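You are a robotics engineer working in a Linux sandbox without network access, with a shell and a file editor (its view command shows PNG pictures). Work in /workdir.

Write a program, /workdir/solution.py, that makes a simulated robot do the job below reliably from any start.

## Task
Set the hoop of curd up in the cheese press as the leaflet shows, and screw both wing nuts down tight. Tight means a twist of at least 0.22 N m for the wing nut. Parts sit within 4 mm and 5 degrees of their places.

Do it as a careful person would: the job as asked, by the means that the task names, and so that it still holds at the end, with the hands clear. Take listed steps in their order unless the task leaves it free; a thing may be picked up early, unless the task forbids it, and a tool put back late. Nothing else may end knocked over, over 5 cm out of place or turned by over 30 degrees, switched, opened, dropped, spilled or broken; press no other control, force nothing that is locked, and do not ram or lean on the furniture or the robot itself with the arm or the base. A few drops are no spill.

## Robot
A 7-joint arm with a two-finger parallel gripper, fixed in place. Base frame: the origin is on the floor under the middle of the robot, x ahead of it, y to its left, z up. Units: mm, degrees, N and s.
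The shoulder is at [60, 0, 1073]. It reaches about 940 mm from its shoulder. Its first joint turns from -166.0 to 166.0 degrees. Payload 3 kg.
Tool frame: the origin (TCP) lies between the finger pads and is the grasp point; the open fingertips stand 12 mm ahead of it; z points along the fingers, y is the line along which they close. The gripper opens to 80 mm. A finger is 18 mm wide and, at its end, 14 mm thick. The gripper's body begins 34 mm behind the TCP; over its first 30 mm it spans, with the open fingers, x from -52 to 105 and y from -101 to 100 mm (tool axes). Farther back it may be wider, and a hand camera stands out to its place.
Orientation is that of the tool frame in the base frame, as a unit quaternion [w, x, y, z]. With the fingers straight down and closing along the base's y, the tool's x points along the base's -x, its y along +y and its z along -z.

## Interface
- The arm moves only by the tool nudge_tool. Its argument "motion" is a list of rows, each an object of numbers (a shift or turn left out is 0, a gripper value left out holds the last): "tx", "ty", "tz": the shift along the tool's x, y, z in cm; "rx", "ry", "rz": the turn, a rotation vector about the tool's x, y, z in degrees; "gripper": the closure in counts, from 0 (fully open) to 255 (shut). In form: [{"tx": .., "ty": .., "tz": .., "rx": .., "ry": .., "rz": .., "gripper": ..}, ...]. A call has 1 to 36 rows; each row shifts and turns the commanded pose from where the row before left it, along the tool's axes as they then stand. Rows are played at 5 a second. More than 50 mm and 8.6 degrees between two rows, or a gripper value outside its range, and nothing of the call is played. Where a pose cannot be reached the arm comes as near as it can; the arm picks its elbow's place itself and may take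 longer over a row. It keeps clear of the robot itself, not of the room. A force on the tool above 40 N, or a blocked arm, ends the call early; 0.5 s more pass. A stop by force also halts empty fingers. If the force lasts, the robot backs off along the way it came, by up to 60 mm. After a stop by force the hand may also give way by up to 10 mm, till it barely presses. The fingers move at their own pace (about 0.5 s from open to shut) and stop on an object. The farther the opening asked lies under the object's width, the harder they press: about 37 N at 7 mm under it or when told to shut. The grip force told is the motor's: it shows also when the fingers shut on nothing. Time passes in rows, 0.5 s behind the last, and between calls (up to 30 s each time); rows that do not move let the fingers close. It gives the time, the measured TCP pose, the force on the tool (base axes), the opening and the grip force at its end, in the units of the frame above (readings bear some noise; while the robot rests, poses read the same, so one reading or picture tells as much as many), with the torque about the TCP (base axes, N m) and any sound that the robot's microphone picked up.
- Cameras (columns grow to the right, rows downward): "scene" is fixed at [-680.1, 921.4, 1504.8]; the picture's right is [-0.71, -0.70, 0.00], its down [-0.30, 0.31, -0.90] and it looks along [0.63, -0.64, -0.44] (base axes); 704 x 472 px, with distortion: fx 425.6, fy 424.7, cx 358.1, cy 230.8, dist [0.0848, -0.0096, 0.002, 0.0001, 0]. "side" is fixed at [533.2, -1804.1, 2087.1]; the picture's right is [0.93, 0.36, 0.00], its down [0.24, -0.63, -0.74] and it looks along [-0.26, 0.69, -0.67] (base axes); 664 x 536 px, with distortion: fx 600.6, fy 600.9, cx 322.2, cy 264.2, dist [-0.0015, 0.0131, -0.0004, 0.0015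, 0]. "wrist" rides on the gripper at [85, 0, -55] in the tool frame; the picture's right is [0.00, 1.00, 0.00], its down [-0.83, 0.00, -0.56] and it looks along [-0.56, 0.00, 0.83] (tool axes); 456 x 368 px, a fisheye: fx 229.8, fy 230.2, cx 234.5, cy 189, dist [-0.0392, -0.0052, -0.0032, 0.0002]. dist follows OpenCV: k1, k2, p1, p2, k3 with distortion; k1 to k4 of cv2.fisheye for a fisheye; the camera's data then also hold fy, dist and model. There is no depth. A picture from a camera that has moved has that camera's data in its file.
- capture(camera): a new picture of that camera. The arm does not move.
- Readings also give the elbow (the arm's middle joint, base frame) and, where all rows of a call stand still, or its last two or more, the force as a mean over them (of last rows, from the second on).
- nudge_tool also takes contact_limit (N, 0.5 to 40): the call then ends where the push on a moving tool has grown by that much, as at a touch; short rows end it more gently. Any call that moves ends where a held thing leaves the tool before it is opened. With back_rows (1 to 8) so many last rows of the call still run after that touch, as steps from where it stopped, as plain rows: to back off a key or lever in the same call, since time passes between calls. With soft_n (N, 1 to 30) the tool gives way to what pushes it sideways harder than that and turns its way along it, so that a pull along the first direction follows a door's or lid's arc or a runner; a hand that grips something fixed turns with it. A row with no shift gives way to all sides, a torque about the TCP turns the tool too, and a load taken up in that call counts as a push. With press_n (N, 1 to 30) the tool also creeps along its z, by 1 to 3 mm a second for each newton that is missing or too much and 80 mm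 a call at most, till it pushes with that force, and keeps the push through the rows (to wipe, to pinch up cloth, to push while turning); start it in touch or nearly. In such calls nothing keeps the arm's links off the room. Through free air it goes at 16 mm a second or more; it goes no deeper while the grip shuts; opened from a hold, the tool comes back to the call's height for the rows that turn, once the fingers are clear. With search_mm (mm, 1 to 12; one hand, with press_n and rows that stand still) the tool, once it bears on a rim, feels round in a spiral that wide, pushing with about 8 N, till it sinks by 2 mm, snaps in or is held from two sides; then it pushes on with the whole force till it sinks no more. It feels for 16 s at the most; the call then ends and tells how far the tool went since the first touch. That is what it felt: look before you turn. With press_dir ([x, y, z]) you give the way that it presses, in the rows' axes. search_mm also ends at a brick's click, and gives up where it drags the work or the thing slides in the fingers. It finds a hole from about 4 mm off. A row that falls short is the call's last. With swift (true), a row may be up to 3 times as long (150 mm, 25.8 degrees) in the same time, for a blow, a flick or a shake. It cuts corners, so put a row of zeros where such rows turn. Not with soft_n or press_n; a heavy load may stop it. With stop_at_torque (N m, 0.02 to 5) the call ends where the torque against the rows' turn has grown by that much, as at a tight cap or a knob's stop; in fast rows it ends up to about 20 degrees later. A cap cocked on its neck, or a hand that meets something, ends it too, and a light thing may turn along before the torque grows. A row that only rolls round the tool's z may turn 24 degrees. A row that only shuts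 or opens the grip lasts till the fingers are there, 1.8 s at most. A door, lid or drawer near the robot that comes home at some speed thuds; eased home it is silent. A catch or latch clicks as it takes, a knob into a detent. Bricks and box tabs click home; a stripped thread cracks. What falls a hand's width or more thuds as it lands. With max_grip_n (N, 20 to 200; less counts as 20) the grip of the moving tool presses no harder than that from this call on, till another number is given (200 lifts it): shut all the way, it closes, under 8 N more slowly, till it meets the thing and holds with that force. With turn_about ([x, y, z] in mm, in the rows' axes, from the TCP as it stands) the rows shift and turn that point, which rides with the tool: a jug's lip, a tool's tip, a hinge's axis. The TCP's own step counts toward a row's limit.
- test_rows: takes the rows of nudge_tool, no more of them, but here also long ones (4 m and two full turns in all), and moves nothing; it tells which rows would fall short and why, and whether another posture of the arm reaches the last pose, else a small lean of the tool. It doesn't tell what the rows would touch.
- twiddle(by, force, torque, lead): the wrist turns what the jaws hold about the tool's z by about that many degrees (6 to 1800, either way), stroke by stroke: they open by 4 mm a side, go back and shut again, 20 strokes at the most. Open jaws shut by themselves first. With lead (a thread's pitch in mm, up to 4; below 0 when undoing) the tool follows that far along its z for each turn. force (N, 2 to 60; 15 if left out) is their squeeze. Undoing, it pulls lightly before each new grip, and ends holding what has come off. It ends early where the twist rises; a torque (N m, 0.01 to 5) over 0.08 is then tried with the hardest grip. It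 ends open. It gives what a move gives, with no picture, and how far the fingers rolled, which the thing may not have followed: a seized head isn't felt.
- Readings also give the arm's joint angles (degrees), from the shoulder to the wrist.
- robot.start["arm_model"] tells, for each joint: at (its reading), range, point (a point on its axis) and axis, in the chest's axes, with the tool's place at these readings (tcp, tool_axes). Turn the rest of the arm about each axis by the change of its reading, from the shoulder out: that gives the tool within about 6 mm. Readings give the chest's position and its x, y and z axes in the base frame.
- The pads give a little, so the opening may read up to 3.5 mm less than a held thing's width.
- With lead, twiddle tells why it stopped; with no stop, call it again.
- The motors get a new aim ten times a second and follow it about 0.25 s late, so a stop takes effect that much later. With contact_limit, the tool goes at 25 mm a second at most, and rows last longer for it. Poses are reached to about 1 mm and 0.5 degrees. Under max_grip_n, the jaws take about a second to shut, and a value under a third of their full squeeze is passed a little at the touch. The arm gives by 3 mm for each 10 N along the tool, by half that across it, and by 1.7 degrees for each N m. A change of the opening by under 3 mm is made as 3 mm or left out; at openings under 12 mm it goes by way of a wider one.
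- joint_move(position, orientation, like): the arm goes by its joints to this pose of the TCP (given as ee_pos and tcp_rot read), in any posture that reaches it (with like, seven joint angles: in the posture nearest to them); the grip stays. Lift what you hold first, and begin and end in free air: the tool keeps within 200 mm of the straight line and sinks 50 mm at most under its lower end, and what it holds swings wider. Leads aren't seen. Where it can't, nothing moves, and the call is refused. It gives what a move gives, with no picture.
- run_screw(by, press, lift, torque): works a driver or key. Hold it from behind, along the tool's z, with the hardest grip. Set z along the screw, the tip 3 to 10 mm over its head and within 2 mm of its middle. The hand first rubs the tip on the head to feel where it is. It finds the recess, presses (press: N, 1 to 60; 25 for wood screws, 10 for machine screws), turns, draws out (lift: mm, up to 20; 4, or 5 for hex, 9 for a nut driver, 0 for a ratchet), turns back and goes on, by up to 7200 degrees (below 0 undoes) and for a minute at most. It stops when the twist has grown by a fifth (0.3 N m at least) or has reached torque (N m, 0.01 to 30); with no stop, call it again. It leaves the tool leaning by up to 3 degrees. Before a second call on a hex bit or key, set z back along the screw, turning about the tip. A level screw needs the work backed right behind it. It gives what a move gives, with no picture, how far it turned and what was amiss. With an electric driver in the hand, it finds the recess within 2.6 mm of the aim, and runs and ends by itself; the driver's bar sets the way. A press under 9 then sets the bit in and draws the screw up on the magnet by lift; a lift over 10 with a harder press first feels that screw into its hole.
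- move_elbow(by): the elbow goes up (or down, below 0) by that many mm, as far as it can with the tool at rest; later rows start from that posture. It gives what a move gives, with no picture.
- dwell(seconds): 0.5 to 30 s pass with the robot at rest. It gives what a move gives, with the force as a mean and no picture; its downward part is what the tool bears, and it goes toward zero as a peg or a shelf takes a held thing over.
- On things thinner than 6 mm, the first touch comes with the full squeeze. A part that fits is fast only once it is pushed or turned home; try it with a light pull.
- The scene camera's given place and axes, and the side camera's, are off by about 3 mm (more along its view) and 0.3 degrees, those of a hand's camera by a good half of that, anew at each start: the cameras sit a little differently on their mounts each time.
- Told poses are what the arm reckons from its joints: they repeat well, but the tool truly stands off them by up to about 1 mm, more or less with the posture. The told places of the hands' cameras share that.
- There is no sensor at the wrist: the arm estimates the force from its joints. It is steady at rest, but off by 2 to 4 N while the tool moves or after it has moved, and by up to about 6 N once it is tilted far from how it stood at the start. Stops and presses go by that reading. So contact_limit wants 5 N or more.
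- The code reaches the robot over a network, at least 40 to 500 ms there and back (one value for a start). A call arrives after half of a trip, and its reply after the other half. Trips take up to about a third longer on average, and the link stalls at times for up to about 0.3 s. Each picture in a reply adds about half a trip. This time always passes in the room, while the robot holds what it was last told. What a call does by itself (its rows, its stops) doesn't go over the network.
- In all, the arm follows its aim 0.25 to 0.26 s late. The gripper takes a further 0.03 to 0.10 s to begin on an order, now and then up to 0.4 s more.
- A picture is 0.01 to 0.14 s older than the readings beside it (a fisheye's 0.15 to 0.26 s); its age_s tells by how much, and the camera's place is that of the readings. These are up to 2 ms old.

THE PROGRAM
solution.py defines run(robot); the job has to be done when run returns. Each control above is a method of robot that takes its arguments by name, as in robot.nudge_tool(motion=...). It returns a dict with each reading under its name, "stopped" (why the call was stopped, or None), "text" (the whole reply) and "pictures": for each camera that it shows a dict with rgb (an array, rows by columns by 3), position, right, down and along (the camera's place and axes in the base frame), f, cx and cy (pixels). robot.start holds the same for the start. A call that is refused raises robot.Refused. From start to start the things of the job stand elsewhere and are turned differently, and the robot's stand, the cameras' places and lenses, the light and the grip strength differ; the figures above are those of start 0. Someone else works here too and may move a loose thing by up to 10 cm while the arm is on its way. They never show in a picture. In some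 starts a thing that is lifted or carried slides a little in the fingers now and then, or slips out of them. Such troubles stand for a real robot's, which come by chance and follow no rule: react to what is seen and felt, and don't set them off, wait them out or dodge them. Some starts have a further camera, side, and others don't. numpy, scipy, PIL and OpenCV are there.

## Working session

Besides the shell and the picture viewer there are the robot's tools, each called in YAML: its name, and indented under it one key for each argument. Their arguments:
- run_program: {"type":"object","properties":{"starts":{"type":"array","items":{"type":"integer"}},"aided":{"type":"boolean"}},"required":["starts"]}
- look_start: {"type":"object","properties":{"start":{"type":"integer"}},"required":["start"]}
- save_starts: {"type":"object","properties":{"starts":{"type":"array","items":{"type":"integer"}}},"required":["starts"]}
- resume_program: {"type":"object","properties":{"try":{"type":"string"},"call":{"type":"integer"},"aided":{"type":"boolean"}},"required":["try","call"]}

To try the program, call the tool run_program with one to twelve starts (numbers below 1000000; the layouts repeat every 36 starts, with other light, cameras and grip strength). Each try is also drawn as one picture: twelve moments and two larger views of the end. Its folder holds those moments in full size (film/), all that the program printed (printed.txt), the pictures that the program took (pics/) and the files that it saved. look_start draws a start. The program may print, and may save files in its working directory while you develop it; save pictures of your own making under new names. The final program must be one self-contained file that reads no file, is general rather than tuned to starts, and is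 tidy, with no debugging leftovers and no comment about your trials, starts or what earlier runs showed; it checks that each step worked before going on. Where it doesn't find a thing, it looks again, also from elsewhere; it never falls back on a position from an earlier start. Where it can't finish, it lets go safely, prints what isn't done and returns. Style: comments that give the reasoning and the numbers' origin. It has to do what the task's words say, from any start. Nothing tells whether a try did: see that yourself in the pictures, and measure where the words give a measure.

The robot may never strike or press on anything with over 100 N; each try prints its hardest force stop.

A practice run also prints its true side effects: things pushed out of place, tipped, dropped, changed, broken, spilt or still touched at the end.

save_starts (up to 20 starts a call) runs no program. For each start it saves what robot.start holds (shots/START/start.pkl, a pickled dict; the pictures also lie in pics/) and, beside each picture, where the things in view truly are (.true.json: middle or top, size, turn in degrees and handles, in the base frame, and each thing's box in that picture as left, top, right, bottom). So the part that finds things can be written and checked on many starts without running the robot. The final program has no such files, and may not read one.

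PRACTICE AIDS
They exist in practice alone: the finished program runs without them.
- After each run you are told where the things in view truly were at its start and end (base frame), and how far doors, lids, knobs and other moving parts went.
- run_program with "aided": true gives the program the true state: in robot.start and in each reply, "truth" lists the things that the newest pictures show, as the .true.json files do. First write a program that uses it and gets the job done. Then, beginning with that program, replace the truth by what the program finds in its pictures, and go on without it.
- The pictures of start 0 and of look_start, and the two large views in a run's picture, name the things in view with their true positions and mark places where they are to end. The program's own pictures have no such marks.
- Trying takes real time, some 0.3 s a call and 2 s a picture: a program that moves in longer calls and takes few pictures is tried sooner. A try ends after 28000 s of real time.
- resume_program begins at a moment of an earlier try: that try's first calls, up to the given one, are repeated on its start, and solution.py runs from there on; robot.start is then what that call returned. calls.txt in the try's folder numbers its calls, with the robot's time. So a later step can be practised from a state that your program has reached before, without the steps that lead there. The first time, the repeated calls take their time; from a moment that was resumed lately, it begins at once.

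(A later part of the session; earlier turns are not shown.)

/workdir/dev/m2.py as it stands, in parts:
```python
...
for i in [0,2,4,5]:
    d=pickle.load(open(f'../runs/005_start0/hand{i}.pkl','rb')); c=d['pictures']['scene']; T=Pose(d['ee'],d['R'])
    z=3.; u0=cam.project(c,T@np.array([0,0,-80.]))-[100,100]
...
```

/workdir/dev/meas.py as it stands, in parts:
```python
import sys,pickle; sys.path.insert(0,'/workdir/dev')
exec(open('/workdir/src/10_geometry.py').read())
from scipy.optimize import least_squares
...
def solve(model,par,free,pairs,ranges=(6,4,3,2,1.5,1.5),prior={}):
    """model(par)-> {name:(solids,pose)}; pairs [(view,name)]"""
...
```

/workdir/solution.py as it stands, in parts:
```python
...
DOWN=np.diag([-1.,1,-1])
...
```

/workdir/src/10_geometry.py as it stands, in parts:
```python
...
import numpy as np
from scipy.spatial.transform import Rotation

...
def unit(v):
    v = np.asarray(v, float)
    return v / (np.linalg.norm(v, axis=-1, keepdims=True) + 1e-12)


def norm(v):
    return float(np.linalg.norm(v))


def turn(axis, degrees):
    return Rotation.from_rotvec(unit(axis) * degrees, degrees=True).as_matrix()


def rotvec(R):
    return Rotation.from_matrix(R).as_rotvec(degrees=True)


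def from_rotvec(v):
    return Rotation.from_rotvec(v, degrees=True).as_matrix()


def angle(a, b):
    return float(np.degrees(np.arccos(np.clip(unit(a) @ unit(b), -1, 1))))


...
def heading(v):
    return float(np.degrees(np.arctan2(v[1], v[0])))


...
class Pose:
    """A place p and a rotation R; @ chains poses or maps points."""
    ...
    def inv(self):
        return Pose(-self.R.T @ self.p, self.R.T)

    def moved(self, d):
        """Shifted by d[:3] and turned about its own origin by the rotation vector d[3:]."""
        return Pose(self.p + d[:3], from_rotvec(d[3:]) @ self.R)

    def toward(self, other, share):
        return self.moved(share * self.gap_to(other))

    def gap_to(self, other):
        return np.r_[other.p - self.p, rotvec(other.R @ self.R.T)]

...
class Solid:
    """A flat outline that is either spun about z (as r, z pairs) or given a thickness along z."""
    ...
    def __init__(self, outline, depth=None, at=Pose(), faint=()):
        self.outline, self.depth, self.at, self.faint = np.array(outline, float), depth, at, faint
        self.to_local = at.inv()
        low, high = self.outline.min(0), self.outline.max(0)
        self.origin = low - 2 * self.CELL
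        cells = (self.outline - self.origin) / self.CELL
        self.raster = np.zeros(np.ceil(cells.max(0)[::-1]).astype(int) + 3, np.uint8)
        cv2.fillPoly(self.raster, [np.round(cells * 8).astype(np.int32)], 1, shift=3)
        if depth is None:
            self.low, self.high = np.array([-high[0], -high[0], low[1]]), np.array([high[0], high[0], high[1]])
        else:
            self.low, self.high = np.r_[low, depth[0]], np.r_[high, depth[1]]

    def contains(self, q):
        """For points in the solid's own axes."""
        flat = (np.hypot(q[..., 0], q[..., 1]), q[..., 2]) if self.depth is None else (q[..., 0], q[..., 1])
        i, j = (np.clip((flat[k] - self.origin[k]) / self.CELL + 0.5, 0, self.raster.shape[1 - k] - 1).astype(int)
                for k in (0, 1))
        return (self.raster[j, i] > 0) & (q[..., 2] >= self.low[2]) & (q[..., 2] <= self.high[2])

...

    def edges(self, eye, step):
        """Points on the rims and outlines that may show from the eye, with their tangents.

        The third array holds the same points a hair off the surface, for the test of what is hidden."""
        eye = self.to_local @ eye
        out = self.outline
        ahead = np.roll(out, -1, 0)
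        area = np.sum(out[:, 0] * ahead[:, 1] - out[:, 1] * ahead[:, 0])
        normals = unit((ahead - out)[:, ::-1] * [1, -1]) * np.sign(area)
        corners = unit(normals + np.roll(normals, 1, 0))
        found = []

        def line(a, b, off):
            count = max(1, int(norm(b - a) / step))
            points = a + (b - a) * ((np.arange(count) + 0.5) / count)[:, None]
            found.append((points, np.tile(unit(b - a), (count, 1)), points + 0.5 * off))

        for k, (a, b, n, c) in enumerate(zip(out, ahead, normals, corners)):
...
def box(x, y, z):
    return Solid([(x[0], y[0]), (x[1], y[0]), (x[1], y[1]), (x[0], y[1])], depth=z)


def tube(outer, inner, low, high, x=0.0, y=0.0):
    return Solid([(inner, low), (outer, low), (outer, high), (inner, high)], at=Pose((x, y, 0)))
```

View /workdir/view/a.png

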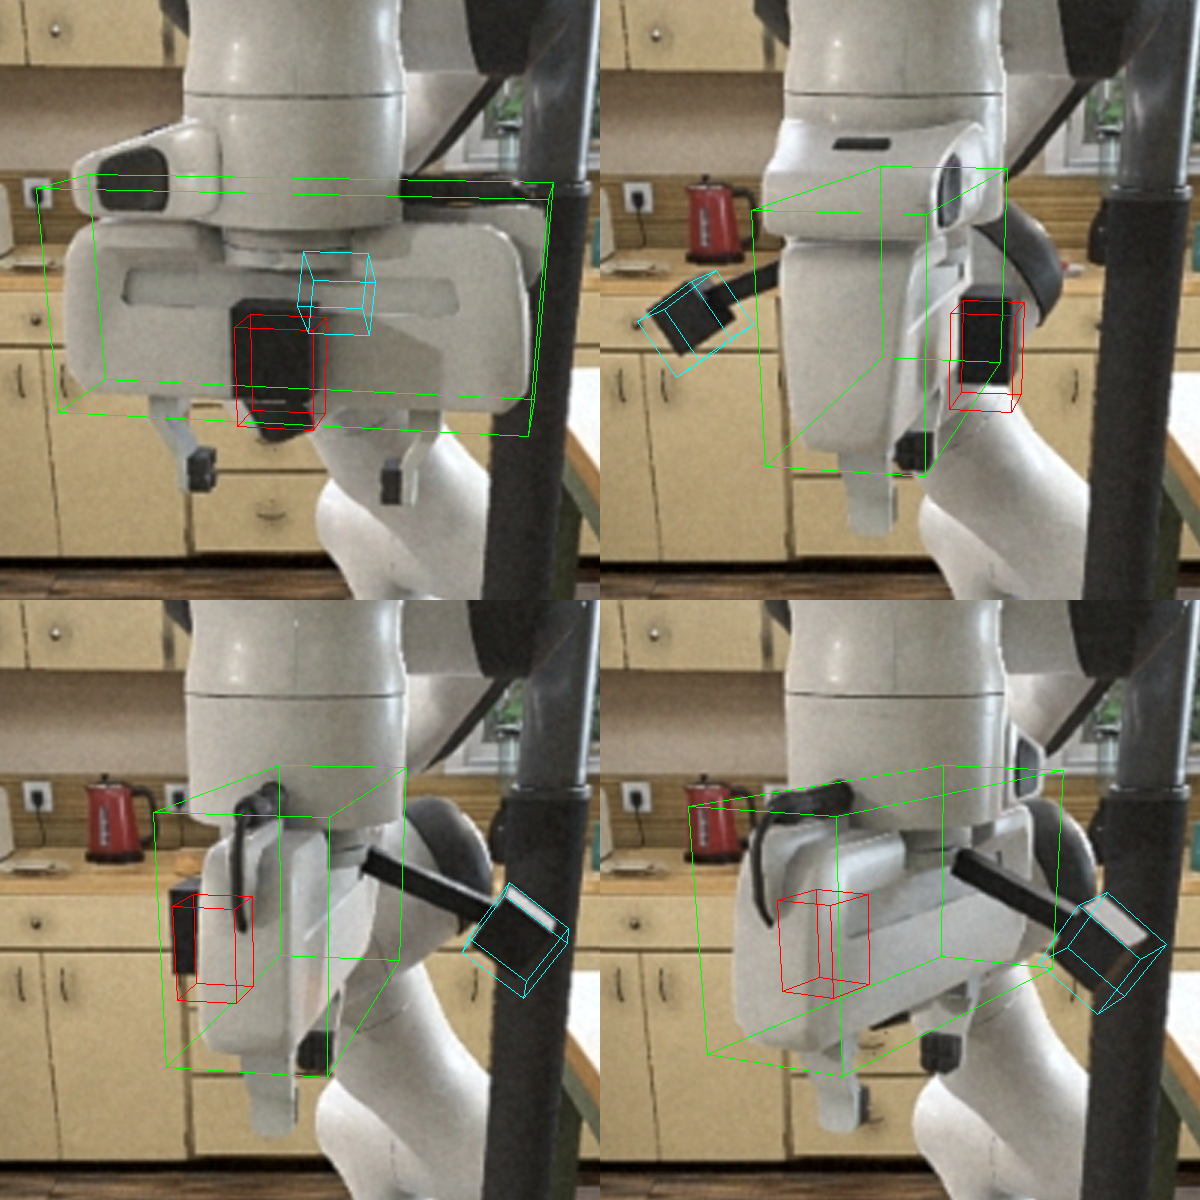

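View /workdir/view/b.png

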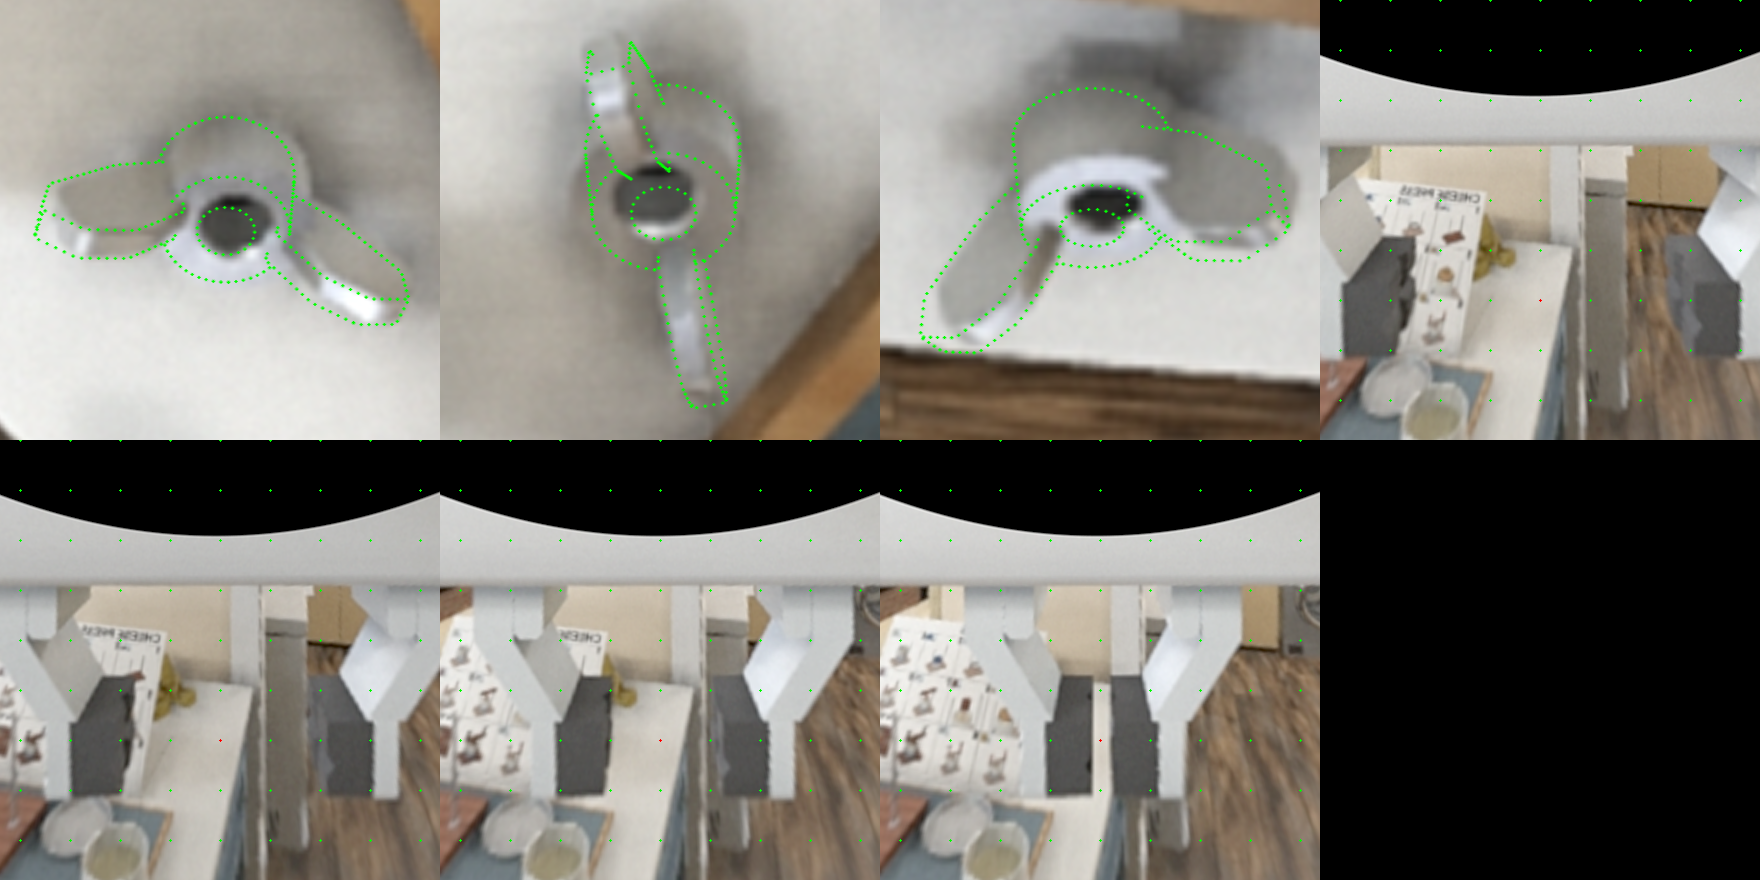

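```bash
cd /workdir
cat > dev/nulls.py <<'E'
import re,pickle
exec(open('/workdir/src/10_geometry.py').read())
st=pickle.load(open('/workdir/shots/0/start.pkl','rb'));m=st['arm_model']
P0=np.array(m['point'])+[0,0,1073];A0=unit(m['axis']);T0=Pose(np.array(m['tcp'])+[0,0,1073],np.array(m['tool_axes']).T);at=np.array(m['at'])
def fk(q):
    R=np.eye(3);t=np.zeros(3);P=[];A=[]
    for i in range(7):
        p=R@P0[i]+t;a=R@A0[i];P.append(p);A.append(a);r=turn(a,q[i]-at[i]);R=r@R;t=r@(t-p)+p
    return Pose(t,R)@T0,np.array(P),np.array(A)
for f in ['004_start3','005_start0']:
  Q=[np.array(eval(l[l.rindex('['):])) for l in open(f'/workdir/runs/{f}/printed.txt') if l.startswith('go')]
  for a,b in list(zip(Q,Q[1:]))[:12 if '3' in f else 100]:
    Ta,Tb=fk(a)[0],fk(b)[0];q=a.copy()
    for s in np.r_[np.linspace(0,1,15),1,1]:
        T,P,A=fk(q);J=np.vstack([np.cross(A,T.p-P).T*np.pi/180,A.T]);q=q+np.linalg.lstsq(J,T.gap_to(Ta.toward(Tb,s)),rcond=None)[0]
    print(f"{a[2]:.0f}>{b[2]:.1f}/{q[2]:.1f}(q2 {b[1]:.0f} q7 {b[6]:.0f})",end='  ')
  print()
E
python3 dev/nulls.py
```

```text
-4>-0.5/0.1(q2 43 q7 6)  -0>-0.4/-0.7(q2 42 q7 -3)  -0>-0.5/-0.8(q2 45 q7 -11)  -0>-0.3/-0.6(q2 56 q7 -18)  -0>-2.1/-2.5(q2 25 q7 -21)  -2>-1.4/-1.6(q2 42 q7 -18)  -1>0.2/-0.1(q2 36 q7 -10)  0>0.1/1.8(q2 33 q7 -2)  0>2.4/2.1(q2 34 q7 6)  2>2.6/2.3(q2 33 q7 7)  3>2.7/2.5(q2 43 q7 8)  3>3.8/3.1(q2 32 q7 8)  
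-8>-7.1/-7.8(q2 -25 q7 3)  -7>-15.1/-16.7(q2 10 q7 -2)  -15>-11.8/-10.7(q2 34 q7 -9)  -12>-13.6/-13.9(q2 26 q7 -7)  -14>-4.0/-3.2(q2 25 q7 -60)  -4>-2.8/-3.1(q2 32 q7 -61)  -3>-3.0/-3.4(q2 24 q7 -60)  -3>-43.0/-42.3(q2 27 q7 56)  -43>-34.9/-34.9(q2 35 q7 55)  -35>-46.1/-45.0(q2 25 q7 55)  -46>-24.4/-25.2(q2 21 q7 20)  -24>-20.5/-20.9(q2 29 q7 17)  -20>-23.2/-23.6(q2 21 q7 20)  -23>-46.1/-45.6(q2 21 q7 44)  -46>-34.5/-34.5(q2 29 q7 44)  -34>-44.9/-44.8(q2 21 q7 43)  -45>-18.8/-19.7(q2 21 q7 12)  -19>-15.7/-16.1(q2 28 q7 10)  -16>-18.2/-18.7(q2 20 q7 13)  -18>-16.6/-17.3(q2 29 q7 -7)  -17>-16.0/-14.9(q2 36 q7 -10)  -16>-17.5/-18.0(q2 29 q7 -8)  -18>-9.8/-9.9(q2 20 q7 -16)  -10>-0.8/-0.8(q2 28 q7 -20)  -1>-9.5/-9.6(q2 19 q7 -16)  -10>-15.7/-14.6(q2 38 q7 -6)  -16>-13.6/-14.0(q2 44 q7 -8)  -14>-19.2/-18.5(q2 15 q7 -10)  -19>-12.3/-13.8(q2 1 q7 13)  -12>-12.3/-12.3(q2 1 q7 13)  -12>-10.2/-7.7(q2 17 q7 -2)  -10>-8.7/-9.4(q2 26 q7 -3)  -9>-8.9/-9.4(q2 19 q7 -2)  -9>-8.7/-9.1(q2 9 q7 -2)  -9>-6.7/-7.2(q2 18 q7 -4)  -7>-7.8/-8.7(q2 3 q7 -1)  -8>5.2/3.8(q2 8 q7 1)  5>1.0/4.7(q2 15 q7 0)  1>2.4/1.1(q2 0 q7 0)  2>2.4/2.4(q2 0 q7 0)  2>4.5/5.9(q2 22 q7 1)  4>4.8/4.1(q2 27 q7 2)  5>5.8/5.2(q2 21 q7 2)  6>5.8/5.4(q2 42 q7 1)  6>5.9/5.6(q2 44 q7 2)  6>6.0/6.0(q2 44 q7 2)  6>0.0/1.6(q2 45 q7 -0)  0>0.1/-0.2(q2 48 q7 0)  0>1.3/0.1(q2 43 q7 1)  1>1.3/1.3(q2 43 q7 1)  1>-6.3/-4.2(q2 26 q7 -2)  -6>-5.7/-6.2(q2 28 q7 -1)  -6>-5.2/-5.9(q2 25 q7 -1)  -5>-8.1/-8.7(q2 14 q7 -1)  -8>-7.5/-8.0(q2 17 q7 -1)  -8>-7.2/-7.7(q2 14 q7 -1)  -7>-6.7/-7.1(q2 -2 q7 0)  -7>-6.0/-6.5(q2 4 q7 -2)  -6>-5.0/-6.0(q2 -7 q7 1)  -5>15.1/16.7(q2 -1 q7 -0)  15>65.7/35.5(q2 34 q7 13)  66>69.7/71.5(q2 35 q7 -31)  70>77.6/75.5(q2 38 q7 -74)  78>58.8/60.2(q2 32 q7 57)  59>60.8/53.1(q2 32 q7 102)  61>57.8/58.5(q2 31 q7 118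)  58>57.8/57.8(q2 31 q7 118)  58>63.0/60.0(q2 33 q7 102)  
```

```bash
cd /workdir
sed -i 's/^from scipy.spatial.transform import Rotation/from scipy.spatial import cKDTree\nfrom scipy.spatial.transform import Rotation/' src/10_geometry.py
python3 - <<'E'
s=open('/workdir/src/10_geometry.py').read()
s=s.replace('''    def edges(self, eye, step):''','''    def skin(self, step):
        """Points spread over the surface, and their outward normals."""
        found = []
        for a, b, n in zip(self.outline, np.roll(self.outline, -1, 0), self.normals):
            for u, v in np.linspace(a, b, int(np.ceil(norm(b - a) / step)) + 1):
                if self.depth is not None:
                    z = np.linspace(*self.depth, int(np.ceil(np.ptp(self.depth) / step)) + 1)
                    found.append(np.c_[u + 0 * z, v + 0 * z, z, np.tile([n[0], n[1], 0], (len(z), 1))])
                elif max(a[0], b[0]) > 0:
                    t = np.linspace(0, 2 * np.pi, max(8, int(6.3 * u / step)), endpoint=False)
                    c, s = np.cos(t), np.sin(t)
                    found.append(np.c_[u * c, u * s, v + 0 * t, n[0] * c, n[0] * s, n[1] + 0 * t])
        if self.depth is not None:
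            grid = np.mgrid[self.low[0]:self.high[0]:step, self.low[1]:self.high[1]:step].reshape(2, -1).T + step / 2
            for z, side in zip(self.depth, (-1, 1)):
                face = np.c_[grid, np.tile([z, 0, 0, side], (len(grid), 1))]
                found.append(face[self.contains(face[:, :3])])
        found = np.vstack(found)
        return self.at @ found[:, :3], found[:, 3:] @ self.at.R.T

    def edges(self, eye, step):''')
s=s.replace('''        out = self.outline
        ahead = np.roll(out, -1, 0)
        area = np.sum(out[:, 0] * ahead[:, 1] - out[:, 1] * ahead[:, 0])
        normals = unit((ahead - out)[:, ::-1] * [1, -1]) * np.sign(area)
        corners''','''        out, ahead, normals = self.outline, np.roll(self.outline, -1, 0), self.normals
        corners''')
s=s.replace('''        low, high = self.outline.min(0), self.outline.max(0)
''','''        ahead = np.roll(self.outline, -1, 0)
        area = np.sum(self.outline[:, 0] * ahead[:, 1] - self.outline[:, 1] * ahead[:, 0])
        self.normals = unit((ahead - self.outline)[:, ::-1] * [1, -1]) * np.sign(area)
        low, high = self.outline.min(0), self.outline.max(0)
''')
open('/workdir/src/10_geometry.py','w').write(s)
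E
cat > src/20_parts.py <<'E'


# ---------------------------------------------------------------- the parts
# Sizes in mm, measured by fitting these shapes to close pictures. Each part's origin is the
# middle of its underside as it sits in the press.

class Kind:
    """The shape and the colour class that all parts of one name share."""

    def __init__(self, name, colour, solids, step=4.0):
        self.name, self.colour, self.solids = name, colour, solids
        self.skin, self.normals = (np.vstack(column) for column in zip(*(s.skin(step) for s in solids)))
        self.low, self.high = self.skin.min(0), self.skin.max(0)
        self.radius, self.height = self.high[0], self.high[2]
        self.middle = Z * self.height / 2


class Thing:
    def __init__(self, kind, pose):
        self.kind, self.pose = kind, pose

    @property
    def middle(self):
        return self.pose @ self.kind.middle

    @property
    def tilt(self):
        return angle(self.pose.axis, Z)


DECK = 22.6         # top of the press's wooden base
ROD_X = 82.35       # the rods stand this far from its middle
ROD_TOP = 220.0
CURD = 53.0         # top of the curd over the hoop's underside
BOARD_THICK = 12.0
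PEGS = [(150, -35), (205, -35), (150, 25), (205, 25)]   # in the board's axes; the collars come on two
WING = [(8, 3), (15.5, 7), (21.5, 12.5), (23.5, 17), (22.3, 21), (18, 23), (13.5, 21.7), (9.5, 17), (6, 10.5)]

BASE = Kind("press base", "dark wood",
            [box((-105, 105), (-62, 62), (0, DECK))]
            + [tube(3.9, 0, DECK + 6, ROD_TOP, x) for x in (-ROD_X, ROD_X)]
            + [tube(2.5, 0, DECK, DECK + 11, x, y) for x in (-42, 42) for y in (-42, 42)], step=5)
PAN = Kind("drip pan", "plain", [Solid([(0, 0), (52, 0), (57.2, 17), (55.4, 17), (51, 2), (0, 2)])], step=5)
CUP = Kind("drain cup", "blue", [Solid([(0, 0), (48.7, 0), (48.7, 28), (45.8, 28), (45.8, 3), (0, 3)])], step=5)
HOOP = Kind("hoop", "plain", [Solid([(0, 0), (44.4, 0), (44.4, 90), (42.1, 90), (42.1, CURD), (0, CURD)])], step=5)
FOLLOWER = Kind("follower", "light wood", [Solid([(0, 0), (40.5, 0), (40.5, 13.2), (11.3, 13.2), (11.3, 40), (0, 40)])])
BLOCK = Kind("pusher block", "dark wood", [tube(21.8, 0, 0, 36)])
BAR = Kind("cross bar", "dark wood",
           [box((-100, 100), (-15, 15), (0, 18))] + [tube(4.6, 0, 17.9, 18, x) for x in (-ROD_X, ROD_X)])
SPRING = Kind("spring", "red", [tube(8.8, 5.4, 0, 30)], step=3)
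COLLAR = Kind("collar", "brass", [tube(12, 4.6, 0, 8)], step=3)
NUT = Kind("wing nut", "plain",
           [Solid([(4, 0), (10, 0), (9, 10.5), (4, 10.5)])]
           + [Solid(np.multiply(WING, [side, 1]), depth=(-2.1, 2.1), at=Pose(R=turn(X, 90))) for side in (-1, 1)], step=3)
BOARD = Kind("board", "mat", [box((-330, 330), (-150, 150), (-BOARD_THICK, 0))]
             + [tube(4, 0, 0, 18, x, y) for x, y in PEGS], step=8)
# The leaflet leans back behind the board. This slab is larger than it and stands a little before it.
LEAFLET = Kind("leaflet", "plain", [Solid([(-310, 0), (240, 0), (240, 340), (-310, 340)], depth=(-1, 0),
                                          at=Pose((0, 163, -BOARD_THICK), turn(X, 54)))], step=12)
E
cat > src/30_arm.py <<'E'


# ---------------------------------------------------------------- the arm

OPEN = 80.0


class Trouble(Exception):
    """A step didn't go as meant; the caller looks again and decides."""


class Chain:
    """The arm's kinematics, to foresee reach and where its links will be."""

    def __init__(self, start):
        model = start["arm_model"]
        chest = Pose(start["chest position"], np.transpose(start["chest axes"]))
        self.at, self.range = np.array(model["at"]), np.array(model["range"], float)
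        self.points, self.axes = chest @ model["point"], unit(np.array(model["axis"]) @ chest.R.T)
        self.tool = chest @ Pose(model["tcp"], np.transpose(model["tool_axes"]))
        self.shoulder = self.points[0]
        self.range += [4, -4]
        # The elbow is straight at 27 degrees, and an arm that has passed that point doesn't come back.
        self.range[3, 0] = 36

    def forward(self, q):
        turns = Rotation.from_rotvec(self.axes * (q - self.at)[:, None], degrees=True).as_matrix()
        R, t, points, axes = np.eye(3), np.zeros(3), np.empty((7, 3)), np.empty((7, 3))
        for i in range(7):
            points[i], axes[i] = R @ self.points[i] + t, R @ self.axes[i]
            R = R @ turns[i]
            t = points[i] - R @ self.points[i]
        return Pose(t, R) @ self.tool, points, axes

    def follow(self, q, goal):
        """Joints for a pose near that of q, by least joint motion as the arm itself does; None if out of range."""
        for _ in range(8):
            tool, points, axes = self.forward(q)
            gap = tool.gap_to(goal)
            if np.abs(gap).max() < 0.3:
                return q if np.all((q > self.range[:, 0]) & (q < self.range[:, 1])) else None
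            jacobian = np.vstack([np.radians(np.cross(axes, tool.p - points).T), axes.T])
            step = jacobian.T @ np.linalg.solve(jacobian @ jacobian.T + 1e-4 * np.eye(6), gap)
            q = q + step * min(1, 20 / np.abs(step).max())
        return None

    def reaches(self, tool):
        """A quick test: is the wrist, 207 mm behind the TCP and 88 mm off that line, within 716 mm?"""
        line = self.shoulder - (tool.p - 207 * tool.axis)
        along = line @ tool.axis
        return np.hypot(along, norm(line - along * tool.axis) - 88) < 715

    def balls(self, q):
        """Balls that cover the forearm and the wrist, which bulges 130 mm to one side."""
        _, points, axes = self.forward(q)
        wrist, fore, side, roll = points[4], axes[4], axes[5], axes[6]
        head = points[6] - 107 * roll
        centres = [wrist, wrist + 40 * side, wrist + 80 * side, wrist + 85 * side - 55 * fore,
                   wrist + 80 * side - 110 * fore, wrist + 55 * side - 165 * fore, wrist - 220 * fore,
                   wrist - 290 * fore, (wrist + head) / 2, head - 30 * roll, head + 15 * roll, head + 55 * roll]
        return np.array(centres), np.array([56, 60, 55, 45, 42, 48, 62, 62, 54, 52, 50, 48])


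def between(a, b, way=0, mm=45.0, degrees=8.0, ease=False):
    """Poses from a to b. The turn is split into one about the vertical and a tilt, so that what
    hangs level stays level; way adds a whole turn to go round the other side."""
    x, y, z, w = Rotation.from_matrix(b.R @ a.R.T).as_quat(canonical=True)
    yaw = 2 * np.degrees(np.arctan2(z, w))
    tilt = rotvec(turn(Z, -yaw) @ b.R @ a.R.T)
    yaw -= 360 * np.sign(yaw) * way
    count = max(1, int(np.ceil(max(norm(b.p - a.p) / mm, np.hypot(yaw, norm(tilt)) / degrees))))
    steps = np.ones(count)
    if ease and count > 1:
        steps = np.r_[0.5, steps[1:], 0.5]
    return [Pose(a.p + s * (b.p - a.p), turn(Z, s * yaw) @ from_rotvec(s * tilt) @ a.R)
            for s in np.cumsum(steps) / steps.sum()]


class Arm:
    """Turns poses into rows and keeps the newest readings."""

    def __init__(self, robot):
        self.robot, self.chain = robot, Chain(robot.start)
        self.read(robot.start)
        self.aim = self.tool    # rows count from the commanded pose, which the arm misses by up to 1 mm

    def read(self, reply):
        w, x, y, z = reply["tcp_rot"]
        self.tool = Pose(reply["ee_pos"], Rotation.from_quat([x, y, z, w]).as_matrix())
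        self.q, self.gap = np.array(reply["joint angles"]), reply["finger_gap"]
        self.force, self.torque = np.array(reply["wrist_force"]), np.array(reply["ft_torque"])
        self.stopped, self.reply = reply["stopped"], reply

    def play(self, poses, **options):
        """Go through the poses. True if nothing stopped the arm."""
        for first in range(0, len(poses), 36):
            rows = []
            for pose in poses[first:first + 36]:
                step = self.aim.inv() @ pose
                rows.append(dict(zip(("tx", "ty", "tz", "rx", "ry", "rz"), np.r_[step.p / 10, rotvec(step.R)].tolist())))
                self.aim = pose
            self.read(self.robot.nudge_tool(motion=rows, **options))
            miss = self.tool.gap_to(self.aim)
            if self.stopped or "press_n" in options or norm(miss[:3]) > 12 or norm(miss[3:]) > 6:
                self.aim = self.tool
                return not self.stopped and "press_n" in options
        return True

    def line(self, goal, mm=20.0, degrees=8.0, **options):
        return self.play(between(self.aim, goal, mm=mm, degrees=degrees, ease=True), **options)

    def settle(self, goal, mm=0.35, degrees=0.35):
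        """The joints stick within about a millimetre of their aim: shift the aim till the reading fits."""
        for _ in range(6):
            miss = self.tool.gap_to(goal)
            if norm(miss[:2]) < mm and abs(miss[2]) < 2 * mm and norm(miss[3:]) < degrees:
                break
            self.line(self.aim.moved(0.8 * miss))

    def jaws(self, gap, **options):
        closure = int(round(255 * (1 - np.clip(gap, 0, OPEN) / OPEN)))
        self.read(self.robot.nudge_tool(motion=[{"gripper": closure}], **options))

    def rest(self, seconds=0.5):
        self.read(self.robot.dwell(seconds=seconds))
E
cat > src/40_room.py <<'E'


# ---------------------------------------------------------------- keeping clear

CAMERA = Pose((85, 0, -55), turn(Y, -34.2))


def hand_boxes(gap):
    """(frame, low, high, margin) of the boxes that cover the hand, in the tool's axes."""
    boxes = [(Pose(), (-23, -102, -70), (23, 102, -34), 3.0),        # body, slim toward the fingers
             (Pose(), (-33, -104, -150), (33, 104, -70), 4.0),
             (Pose(), (-52, -18, -88), (-20, 18, -45), 3.0),         # the box on its back
             (Pose(), (20, -8, -110), (90, 8, -68), 3.0),            # camera stalk
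             (CAMERA, (-15, -16, -30), (15, 16, 1), 4.0)]
    for inner, outer, top, bottom in ((0, 14.5, -5, 12), (4, 21, -15, -5), (9, 26.5, -35, -15)):
        a, b = gap / 2 + inner, gap / 2 + outer
        boxes += [(Pose(), (-9.5, a, top), (9.5, b, bottom), 0.5), (Pose(), (-9.5, -b, top), (9.5, -a, bottom), 0.5)]
    return boxes


class Body:
    """The hand at one opening, with what it holds."""

    def __init__(self, gap, held=None):
        boxes = hand_boxes(gap)
        self.frames = np.array([b[0].R for b in boxes])
        self.centres = np.array([b[0] @ (np.add(b[1], b[2]) / 2) for b in boxes])
        self.halves = np.array([np.subtract(b[2], b[1]) / 2 for b in boxes])
        self.margins = np.array([b[3] for b in boxes])
        self.corners = np.array([b[0] @ list(itertools.product(*zip(b[1], b[2]))) for b in boxes])
        self.load = None if held is None else held.pose @ held.kind.skin[::3]
        self.low, self.high = self.corners.min((0, 1)) - 25, self.corners.max((0, 1)) + 25


class Room:
    """What the arm has to keep clear of, as a cloud of points over a table and a board."""

    def __init__(self, chain, board, things):
        self.chain, self.to_board, self.top = chain, board.pose.inv(), board.pose.p[2]
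        pegs_and_rim = (BOARD.skin[:, 2] > 0) | (BOARD.skin[:, 2] == 0) & (BOARD.normals[:, 2] == 0)
        self.cloud = np.vstack([board.pose @ BOARD.skin[pegs_and_rim], board.pose @ LEAFLET.skin]
                               + [t.pose @ t.kind.skin for t in things])
        self.tree = cKDTree(self.cloud)

    def floor(self, points):
        """Height of the board or the table under the points."""
        q = self.to_board @ points
        return self.top - BOARD_THICK * ((np.abs(q[..., 0]) > 330) | (np.abs(q[..., 1]) > 150))

    def hand_room(self, tool, body):
        """Least distance from the hand and its load to anything, less each piece's margin; 25 at most."""
        corners = tool @ body.corners
        room = min(25.0, ((corners[..., 2] - self.floor(corners)).min(1) - body.margins).min())
        near = (self.cloud - tool.p) @ tool.R
        near = near[((near > body.low) & (near < body.high)).all(1)]
        if len(near) and room > 0:
            out = np.abs((near - body.centres[:, None]) @ body.frames) - body.halves[:, None]
            distance = np.sqrt((np.maximum(out, 0) ** 2).sum(2)) + np.minimum(out.max(2), 0)
            room = min(room, (distance.min(1) - body.margins).min())
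        if body.load is not None and room > 0:
            load = tool @ body.load
            room = min(room, (load[:, 2] - self.floor(load)).min(),
                       self.tree.query(load, distance_upper_bound=30)[0].min() - 3)
        return room

    def arm_room(self, q):
        """As hand_room, for the links. Their place is foreseen to about 8 mm."""
        centres, radii = self.chain.balls(q)
        return (np.minimum(self.tree.query(centres, distance_upper_bound=120)[0], centres[:, 2] - self.top) - radii).min() - 8

    def trace(self, q, poses):
        """The joints at the end of the poses, or None if one is out of reach or a link would touch."""
        for pose in poses:
            last, q = q, self.chain.follow(q, pose)
            if q is None or np.abs(q - last).max() > 45 or self.arm_room(q) < 0:
                return None
        return q

    def routes(self, a, b):
        """Lists of corner poses from a to b, the shortest first."""
        ways = [[b]]
        front = self.to_board.inv() @ (0, -230, 0)
        for z in self.top + np.array([90, 130, 180, 240, 290, 350, 420]):
            up_a, up_b = a + Z * max(0, z - a.p[2]), b + Z * max(0, z - b.p[2])
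            ways.append([up_a, up_b, b])
            via = np.r_[front[:2], z]
            before_a, before_b = (p + self.to_board.R[1] * min(0, -230 - (self.to_board @ p.p)[1]) for p in (up_a, up_b))
            ways += [[up_a, before_a, before_b, up_b, b], [up_a, before_b, up_b, b], [up_a, before_a, up_b, b],
                     [up_a, Pose(via, a.R), Pose(via, b.R), up_b, b]]
        lengths = [sum(norm(v.p - u.p) + 10 for u, v in zip([a] + way, way)) for way in ways]
        return [ways[i] for i in np.argsort(lengths)]

    def route(self, q, a, b, body, spare=10.0):
        """Poses that lead from a to b with room to spare, and the joints there; or None."""
        at_a, at_b = (min(spare, self.hand_room(end, body) - 0.5) for end in (a, b))
        if at_b < 0:
            return None

        def free(pose):
            need = min(spare, at_a + 0.2 * norm(pose.p - a.p), at_b + 0.2 * norm(pose.p - b.p))
            return self.chain.reaches(pose) and self.hand_room(pose, body) >= need

        short_way = 0
        for corners in self.routes(a, b):
            legs = [(u, v) for u, v in zip([a] + corners, corners) if norm(u.gap_to(v)) > 0.01]
            for way in (0, 1):
                ways = [way * (norm(u.gap_to(v)[3:]) > 20) for u, v in legs]
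                if way and not any(ways):
                    continue
                poses = [p for (u, v), w in zip(legs, ways) for p in between(u, v, w, ease=True)]
                roll = q[6] + sum(rotvec(u.R.T @ v.R)[2] for u, v in zip([a] + poses, poses)) \
                    + heading(b.p - self.chain.shoulder) - heading(a.p - self.chain.shoulder)
                if not self.chain.range[6, 0] - 40 < roll < self.chain.range[6, 1] + 40:
                    continue
                fine = [p for u, v in zip([a] + poses, poses) for p in (u.toward(v, 0.33), u.toward(v, 0.67), v)]
                if all(map(free, fine[::7])) and all(map(free, fine)):
                    end = self.trace(q, poses)
                    if end is not None:
                        return poses, end
                    short_way += 1
                    if short_way > 14:
                        return None
        return None
E
cat > dev/exp1.py <<'E'


import pickle,time
def run(robot):
    if 'arm_model' not in robot.start: robot.start['arm_model']=MODEL
    arm=Arm(robot); DOWN=np.diag([-1.,1,-1])
    def th(k,x,y,z=752,a=0): return Thing(k,Pose((x,y,z),turn(Z,a)))
    base=th(BASE,449.03,484.8,a=-45); board=Thing(BOARD,base.pose@Pose((0,-40,0)))
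    pan=th(PAN,346.06,637.3);cup=th(CUP,226.6,503.7);hoop=th(HOOP,186.07,650.9);foll=th(FOLLOWER,674.95,322.1);block=th(BLOCK,647.05,226.1)
    bar=th(BAR,378.13,357.1,a=-45);s1=th(SPRING,565,251);s2=th(SPRING,593,468);c1=th(COLLAR,541,287,764);c2=th(COLLAR,502,325,764);n1=th(NUT,624,147,740,88);n2=th(NUT,767,290,740,159)
    things=[base,pan,cup,hoop,foll,block,bar,s1,s2,c1,c2,n1,n2]; count=[0]
    def log(s): print(f"{s}: t{arm.reply['time_s']} p{(base.pose.inv()@arm.tool.p).round(1)} gap{arm.gap} g{arm.reply['grasp_force']} F{arm.force} T{arm.torque} stop={arm.stopped}", [l for l in arm.reply['text'].split('\n') if 'sound' in l or 'heard' in l])
    def snap(n):
        arm.rest(); r=robot.capture(camera='wrist'); pickle.dump(dict(r,ee=arm.tool.p,R=arm.tool.R,gap=arm.gap),open(f'{n}.pkl','wb'))
    def go(cands,gap,held=None,up=60,drop=None,skip=None):
        room=Room(arm.chain,board,[t for t in things if t is not skip]); t0=time.time()
        cands=[(c+norm(arm.tool.gap_to(g)[3:])*.03-min(room.hand_room(g,Body(gap)),8),g) for c,g in cands if arm.chain.reaches(g) and all(room.hand_room(g+Z*h,Body(gap))>0 for h in np.linspace(0,up,6))]
        for c,g in sorted(cands,key=lambda x:x[0])[:30]:
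            r=room.route(arm.q,arm.aim,g+Z*up,Body(gap,held))
            if r and room.trace(r[1],between(g+Z*up,g,mm=15)) is not None:
                print('plan',round(time.time()-t0,1),'s',len(cands),len(r[0]),'rows',r[1].round()); assert arm.play(r[0]),arm.stopped; return g
        raise Trouble(f'no plan {len(cands)}')
    def move(t,name,grasp,gap,goal,up,azs=range(0,360,15),pazs=range(0,360,15),pitches=(0,),release=None,lift=50):
        arm.jaws(gap)
        g=go([(abs(p)*.3,t.pose@Pose(R=turn(Z,a))@Pose(grasp,DOWN@turn(Y,p))) for a in azs for p in pitches],gap)
        snap(name+'_pre'); arm.line(g+Z*4,contact_limit=8); arm.settle(g); log(name+' at grasp')
        arm.jaws(0); log('closed'); snap(name+'_grip'); inh=Thing(t.kind,g.inv()@t.pose)
        arm.line(g+Z*lift); log('lifted')
        if goal is None: return inh
        g=go([(0,base.pose@Pose(goal,turn(Z,a))@inh.pose.inv()) for a in pazs],release or gap,inh,up=up,skip=t)
        arm.settle(g+Z*up); snap(name+'_over'); log('over')
        ok=arm.line(g+Z*-6,mm=3,contact_limit=6); log('touch'); print('   seat z',(base.pose.inv()@arm.tool@inh.pose).p.round(1)); snap(name+'_seat')
        t.pose=arm.tool@inh.pose
        if abs((base.pose.inv()@t.pose).p[2]-goal[2])>9:
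            arm.play([arm.aim]*2,press_n=6,search_mm=4); log('search'); print(arm.reply['text'][:400])
            ok=arm.line(arm.aim+Z*(g.p[2]-6-arm.aim.p[2]),mm=3,contact_limit=6); log('touch2'); t.pose=arm.tool@inh.pose;print('   seat z',(base.pose.inv()@t.pose).p.round(1))
        if t.kind is NUT: return inh
        arm.jaws(release or gap); log('open'); arm.line(arm.aim+Z*50); snap(name+'_after'); log('up')
    move(pan,'pan',(0,54.5,17),24,(0,0,DECK),25,pitches=(0,-10,10),release=12)
    move(cup,'cup',(0,47.3,30),24,(0,0,DECK+2),28,release=14)
    move(hoop,'hoop',(0,43.2,84),24,(0,0,DECK+5),36,release=14)
    move(foll,'foll',(0,0,33),44,(0,0,DECK+58),48,release=32)
    move(block,'block',(0,0,30),62,(0,0,DECK+98),12,release=54)
    move(bar,'bar',(0,0,16),50,(0,0,DECK+134),72,azs=(0,180),pazs=(0,180),pitches=(12,),release=40)
    move(s1,'s1',(0,0,24),36,(ROD_X,0,DECK+152),53,release=28)
    move(s2,'s2',(0,0,24),36,(-ROD_X,0,DECK+152),53,release=28,pitches=(0,10,-10,20,-20,30))
    move(c1,'c1',(0,0,10),44,(ROD_X,0,DECK+182),24,release=34)
    move(c2,'c2',(0,0,10),44,(-ROD_X,0,DECK+182),24,release=34)
    snap('end')
E
cat > dev/build.py <<'E'
import sys,glob,pickle
"""build.py [extra files...] : concatenates src/*.py (+ extras) into solution.py"""
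s=''.join(open(f).read() for f in sorted(glob.glob('/workdir/src/*.py')))
for f in sys.argv[1:]:
    t=open(f).read()
    if 'MODEL' in t and 'MODEL=' not in s: s+='\nMODEL='+repr(pickle.load(open('/workdir/shots/0/start.pkl','rb'))['arm_model'])+'\n'
    s+=t
open('/workdir/solution.py','w').write(s)
E
cat > dev/fake.py <<'E'
# kinematic stand-in for the robot, to catch crashes before a real try
import pickle,sys,os
import numpy as np
sys.path.insert(0,'/workdir'); import solution as S
class Fake:
    class Refused(Exception): pass
    def __init__(s,n):
        s.start=pickle.load(open(f'/workdir/shots/{n}/start.pkl','rb')); s.a=S.Arm(s); s.T=s.a.tool; s.q=s.a.q; s.gap=80; s.t=0
    def rep(s):
        x,y,z,w=S.Rotation.from_matrix(s.T.R).as_quat()
        return {'ee_pos':s.T.p,'tcp_rot':[w,x,y,z],'joint angles':s.q,'finger_gap':s.gap,'wrist_force':[0,0,0],'ft_torque':[0,0,0],'stopped':None,'text':'','time_s':round(s.t,1),'grasp_force':0}
    def nudge_tool(s,motion,**k):
        assert len(motion)<=36
        for r in motion:
            p=np.array([r.get(c,0)*10 for c in('tx','ty','tz')]);v=np.array([r.get(c,0) for c in('rx','ry','rz')]); assert S.norm(p)<=50 and (S.norm(v)<=8.6 or S.norm(v[:2])<1e-6),(p,v)
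            s.T=s.T@S.Pose(p,S.from_rotvec(v)); q=s.a.chain.follow(s.q,s.T); assert q is not None; s.q=q; s.t+=.2
            if 'gripper' in r: s.gap=80*(1-r['gripper']/255)
        s.t+=.6
        return s.rep()
    def dwell(s,seconds): return s.rep()
    def capture(s,camera): return {}
os.makedirs('/tmp/f',exist_ok=True); os.chdir('/tmp/f'); S.run(Fake(int(sys.argv[1])))
E
python3 dev/build.py dev/exp1.py; time python3 dev/fake.py 0 | grep -E "^plan|Error|Trouble"
```

```text
plan 0.9 s 18 19 rows [ 58.  54.  14.  73. -14.  55.  74.]
plan 5.6 s 10 29 rows [ 29.  30.  23. 122. -22.  32. -52.]
plan 0.5 s 18 13 rows [ 37.  19.  36. 137. -24.  29. -28.]
plan 0.4 s 10 14 rows [ 20.  31.  32. 120. -28.  36. -48.]
plan 0.4 s 24 17 rows [ 44.  35.  41. 107. -30.  50. -19.]
plan 0.3 s 12 16 rows [  7.  28.  47. 119. -29.  45. -48.]
plan 0.4 s 24 18 rows [ -2.  49.  37.  90. -34.  53. -73.]
plan 0.3 s 12 18 rows [ 10.  32.  45. 110. -29.  50. -35.]
plan 0.4 s 24 17 rows [-12.  38.  35. 108. -31.  43. -64.]
plan 0.2 s 12 19 rows [  9.  32.  46. 110. -30.  51. -35.]Traceback (most recent call last):
  File "/workdir/dev/fake.py", line 22, in <module>
    os.makedirs('/tmp/f',exist_ok=True); os.chdir('/tmp/f'); S.run(Fake(int(sys.argv[1])))
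                                                             ~~~~~^^^^^^^^^^^^^^^^^^^^^^^^
  File "/workdir/solution.py", line 544, in run
    move(bar,'bar',(0,0,16),50,(0,0,DECK+134),72,azs=(0,180),pazs=(0,180),pitches=(12,),release=40)
    ~~~~^^^^^^^^^^^^^^^^^^^^^^^^^^^^^^^^^^^^^^^^^^^^^^^^^^^^^^^^^^^^^^^^^^^^^^^^^^^^^^^^^^^^^^^^^^^
  File "/workdir/solution.py", line 525, in move
    g=go([(abs(p)*.3,t.pose@Pose(R=turn(Z,a))@Pose(grasp,DOWN@turn(Y,p))) for a in azs for p in pitches],gap)
  File "/workdir/solution.py", line 522, in go
    raise Trouble(f'no plan {len(cands)}')
solution.Trouble: no plan 0

real	0m10.137s
user	0m9.874s
sys	0m0.123s
```

```bash
cd /workdir; python3 -c "
from solution import *
st=pickle.load(open('shots/0/start.pkl','rb')); ch=Chain(st)
def th(k,x,y,z=752,a=0): return Thing(k,Pose((x,y,z),turn(Z,a)))
base=th(BASE,449.03,484.8,a=-45); board=Thing(BOARD,base.pose@Pose((0,-40,0)));bar=th(BAR,378.13,357.1,a=-45)
DOWN=np.diag([-1.,1,-1])
for T in ([],[bar],[base]):
  room=Room(ch,board,T)
  for a in (0,180):
    g=bar.pose@Pose(R=turn(Z,a))@Pose((0,0,16),DOWN@turn(Y,12)); print(ch.reaches(g),[round(room.hand_room(g+Z*h,Body(50)),1) for h in (0,12,24,60)])
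"
```

```text
True [np.float64(1.8), np.float64(13.8), 25.0, 25.0]
True [np.float64(1.8), np.float64(13.8), 25.0, 25.0]
True [np.float64(1.8), np.float64(9.5), np.float64(12.5), 25.0]
True [np.float64(1.8), np.float64(9.5), np.float64(12.5), 25.0]
True [np.float64(1.8), np.float64(13.8), 25.0, 25.0]
True [np.float64(1.8), np.float64(13.8), 25.0, 25.0]
```

```bash
cd /workdir
sed -i "s/move(bar,'bar',(0,0,16),50,(0,0,DECK+134),72,azs=(0,180)/move(bar,'bar',(25,0,16),50,(0,0,DECK+134),72,azs=(0,)/; s/pazs=(0,180),pitches=(12,)/pazs=(0,180),pitches=(12,),flip=True/; s/release=None,lift=50)/release=None,lift=50,flip=False)/; s/Pose(grasp,DOWN@turn(Y,p))) for a/Pose(grasp,turn(Z,180*flip)@DOWN@turn(Y,p))) for a/" dev/exp1.py; python3 dev/build.py dev/exp1.py; time python3 dev/fake.py 0 2>&1| grep -E "^plan|Error|Trouble" | tail -11
```

```text
plan 4.9 s 10 29 rows [ 29.  30.  23. 122. -22.  32. -52.]
plan 0.4 s 18 13 rows [ 37.  19.  36. 137. -24.  29. -28.]
plan 0.3 s 10 14 rows [ 20.  31.  32. 120. -28.  36. -48.]
plan 0.3 s 24 17 rows [ 44.  35.  41. 107. -30.  50. -19.]
plan 0.2 s 12 16 rows [  7.  28.  47. 119. -29.  45. -48.]
plan 0.4 s 24 18 rows [ -2.  49.  37.  90. -34.  53. -73.]
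plan 0.3 s 12 18 rows [ 10.  32.  45. 110. -29.  50. -35.]
plan 0.3 s 24 17 rows [-12.  38.  35. 108. -31.  43. -64.]
plan 0.2 s 12 19 rows [  9.  32.  46. 110. -30.  51. -35.]
    raise Trouble(f'no plan {len(cands)}')
solution.Trouble: no plan 0
real	0m8.724s
user	0m8.843s
sys	0m0.076s
```

```bash
cd /workdir; python3 -c "
from solution import *
st=pickle.load(open('shots/0/start.pkl','rb')); ch=Chain(st)
def th(k,x,y,z=752,a=0): return Thing(k,Pose((x,y,z),turn(Z,a)))
base=th(BASE,449.03,484.8,a=-45); board=Thing(BOARD,base.pose@Pose((0,-40,0)))
st=[base]+[Thing(k,base.pose+Z*(DECK+z)) for k,z in((PAN,0),(CUP,2),(HOOP,5),(FOLLOWER,58),(BLOCK,98))]
DOWN=np.diag([-1.,1,-1])
room=Room(ch,board,st)
for bp in [(40,-141,0),(42,-120,0),(21,-124,-17),(19,-134,-9)]:
 bar=base.pose@Pose((bp[0],bp[1],0),turn(Z,bp[2])); o=[]
 for a in (0,180):
  for off in range(-60,61,10):
   for p in (-10,0,12,24,36):
    G=Pose((off,0,16.5),turn(Z,a)@DOWN@turn(Y,p))
    r1=min(room.hand_room(bar@G+Z*h,Body(42)) for h in (3,20,40,60)); r2=min(room.hand_room(base.pose@G+Z*(DECK+134+h),Body(40)) for h in (3,20,40))
    if min(r1,r2)>1: o.append((a,off,p,round(r1),round(r2)))
 print(bp,o)
"
```

```text
(40, -141, 0) [(0, 10, 12, 1, 3), (0, 50, -10, 6, 3), (180, 20, -10, 6, 8), (180, 30, -10, 6, 11), (180, 30, 0, 4, 10), (180, 40, -10, 6, 4), (180, 40, 0, 7, 12), (180, 50, 0, 7, 2), (180, 50, 12, 3, 10)]
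(42, -120, 0) [(180, 30, -10, 6, 11), (180, 40, -10, 6, 4), (180, 40, 0, 3, 12), (180, 50, 0, 7, 2)]
(21, -124, -17) [(0, 10, 12, 1, 3), (0, 50, -10, 6, 3), (180, 20, -10, 6, 8), (180, 30, -10, 6, 11), (180, 30, 0, 6, 10), (180, 40, -10, 6, 4), (180, 40, 0, 7, 12), (180, 50, 0, 7, 2), (180, 50, 12, 4, 10)]
(19, -134, -9) [(180, 30, -10, 6, 11), (180, 40, -10, 6, 4), (180, 40, 0, 5, 12), (180, 50, 0, 7, 2)]
```

```bash
cd /workdir
sed -i "s/(25,0,16),50/(38,0,15.5),44/; s/pitches=(12,),flip=True/flip=True/" dev/exp1.py; python3 dev/build.py dev/exp1.py; time python3 dev/fake.py 0 2>&1| grep -E "^plan|Error|Trouble" | tail -11
```

```text
plan 0.3 s 12 16 rows [  7.  28.  47. 119. -29.  45. -48.]
plan 0.4 s 24 18 rows [ -2.  49.  37.  90. -34.  53. -73.]
plan 0.3 s 12 18 rows [ 10.  32.  45. 110. -29.  50. -35.]
plan 0.4 s 24 17 rows [-12.  38.  35. 108. -31.  43. -64.]
plan 0.2 s 12 19 rows [  9.  32.  46. 110. -30.  51. -35.]
plan 0.1 s 1 13 rows [-10.  25.  49. 139. -40.  30. -63.]
plan 0.5 s 2 17 rows [ -6.  30.  61. 107. -30.  61. -68.]
plan 0.3 s 16 16 rows [-21.  36.  47. 122. -42.  40. -81.]
plan 0.3 s 24 13 rows [-10.  29.  61. 107. -29.  62. -73.]
    raise Trouble(f'no plan {len(cands)}')
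solution.Trouble: no plan 4
real	0m17.220s
user	0m16.656s
sys	0m0.199s
```

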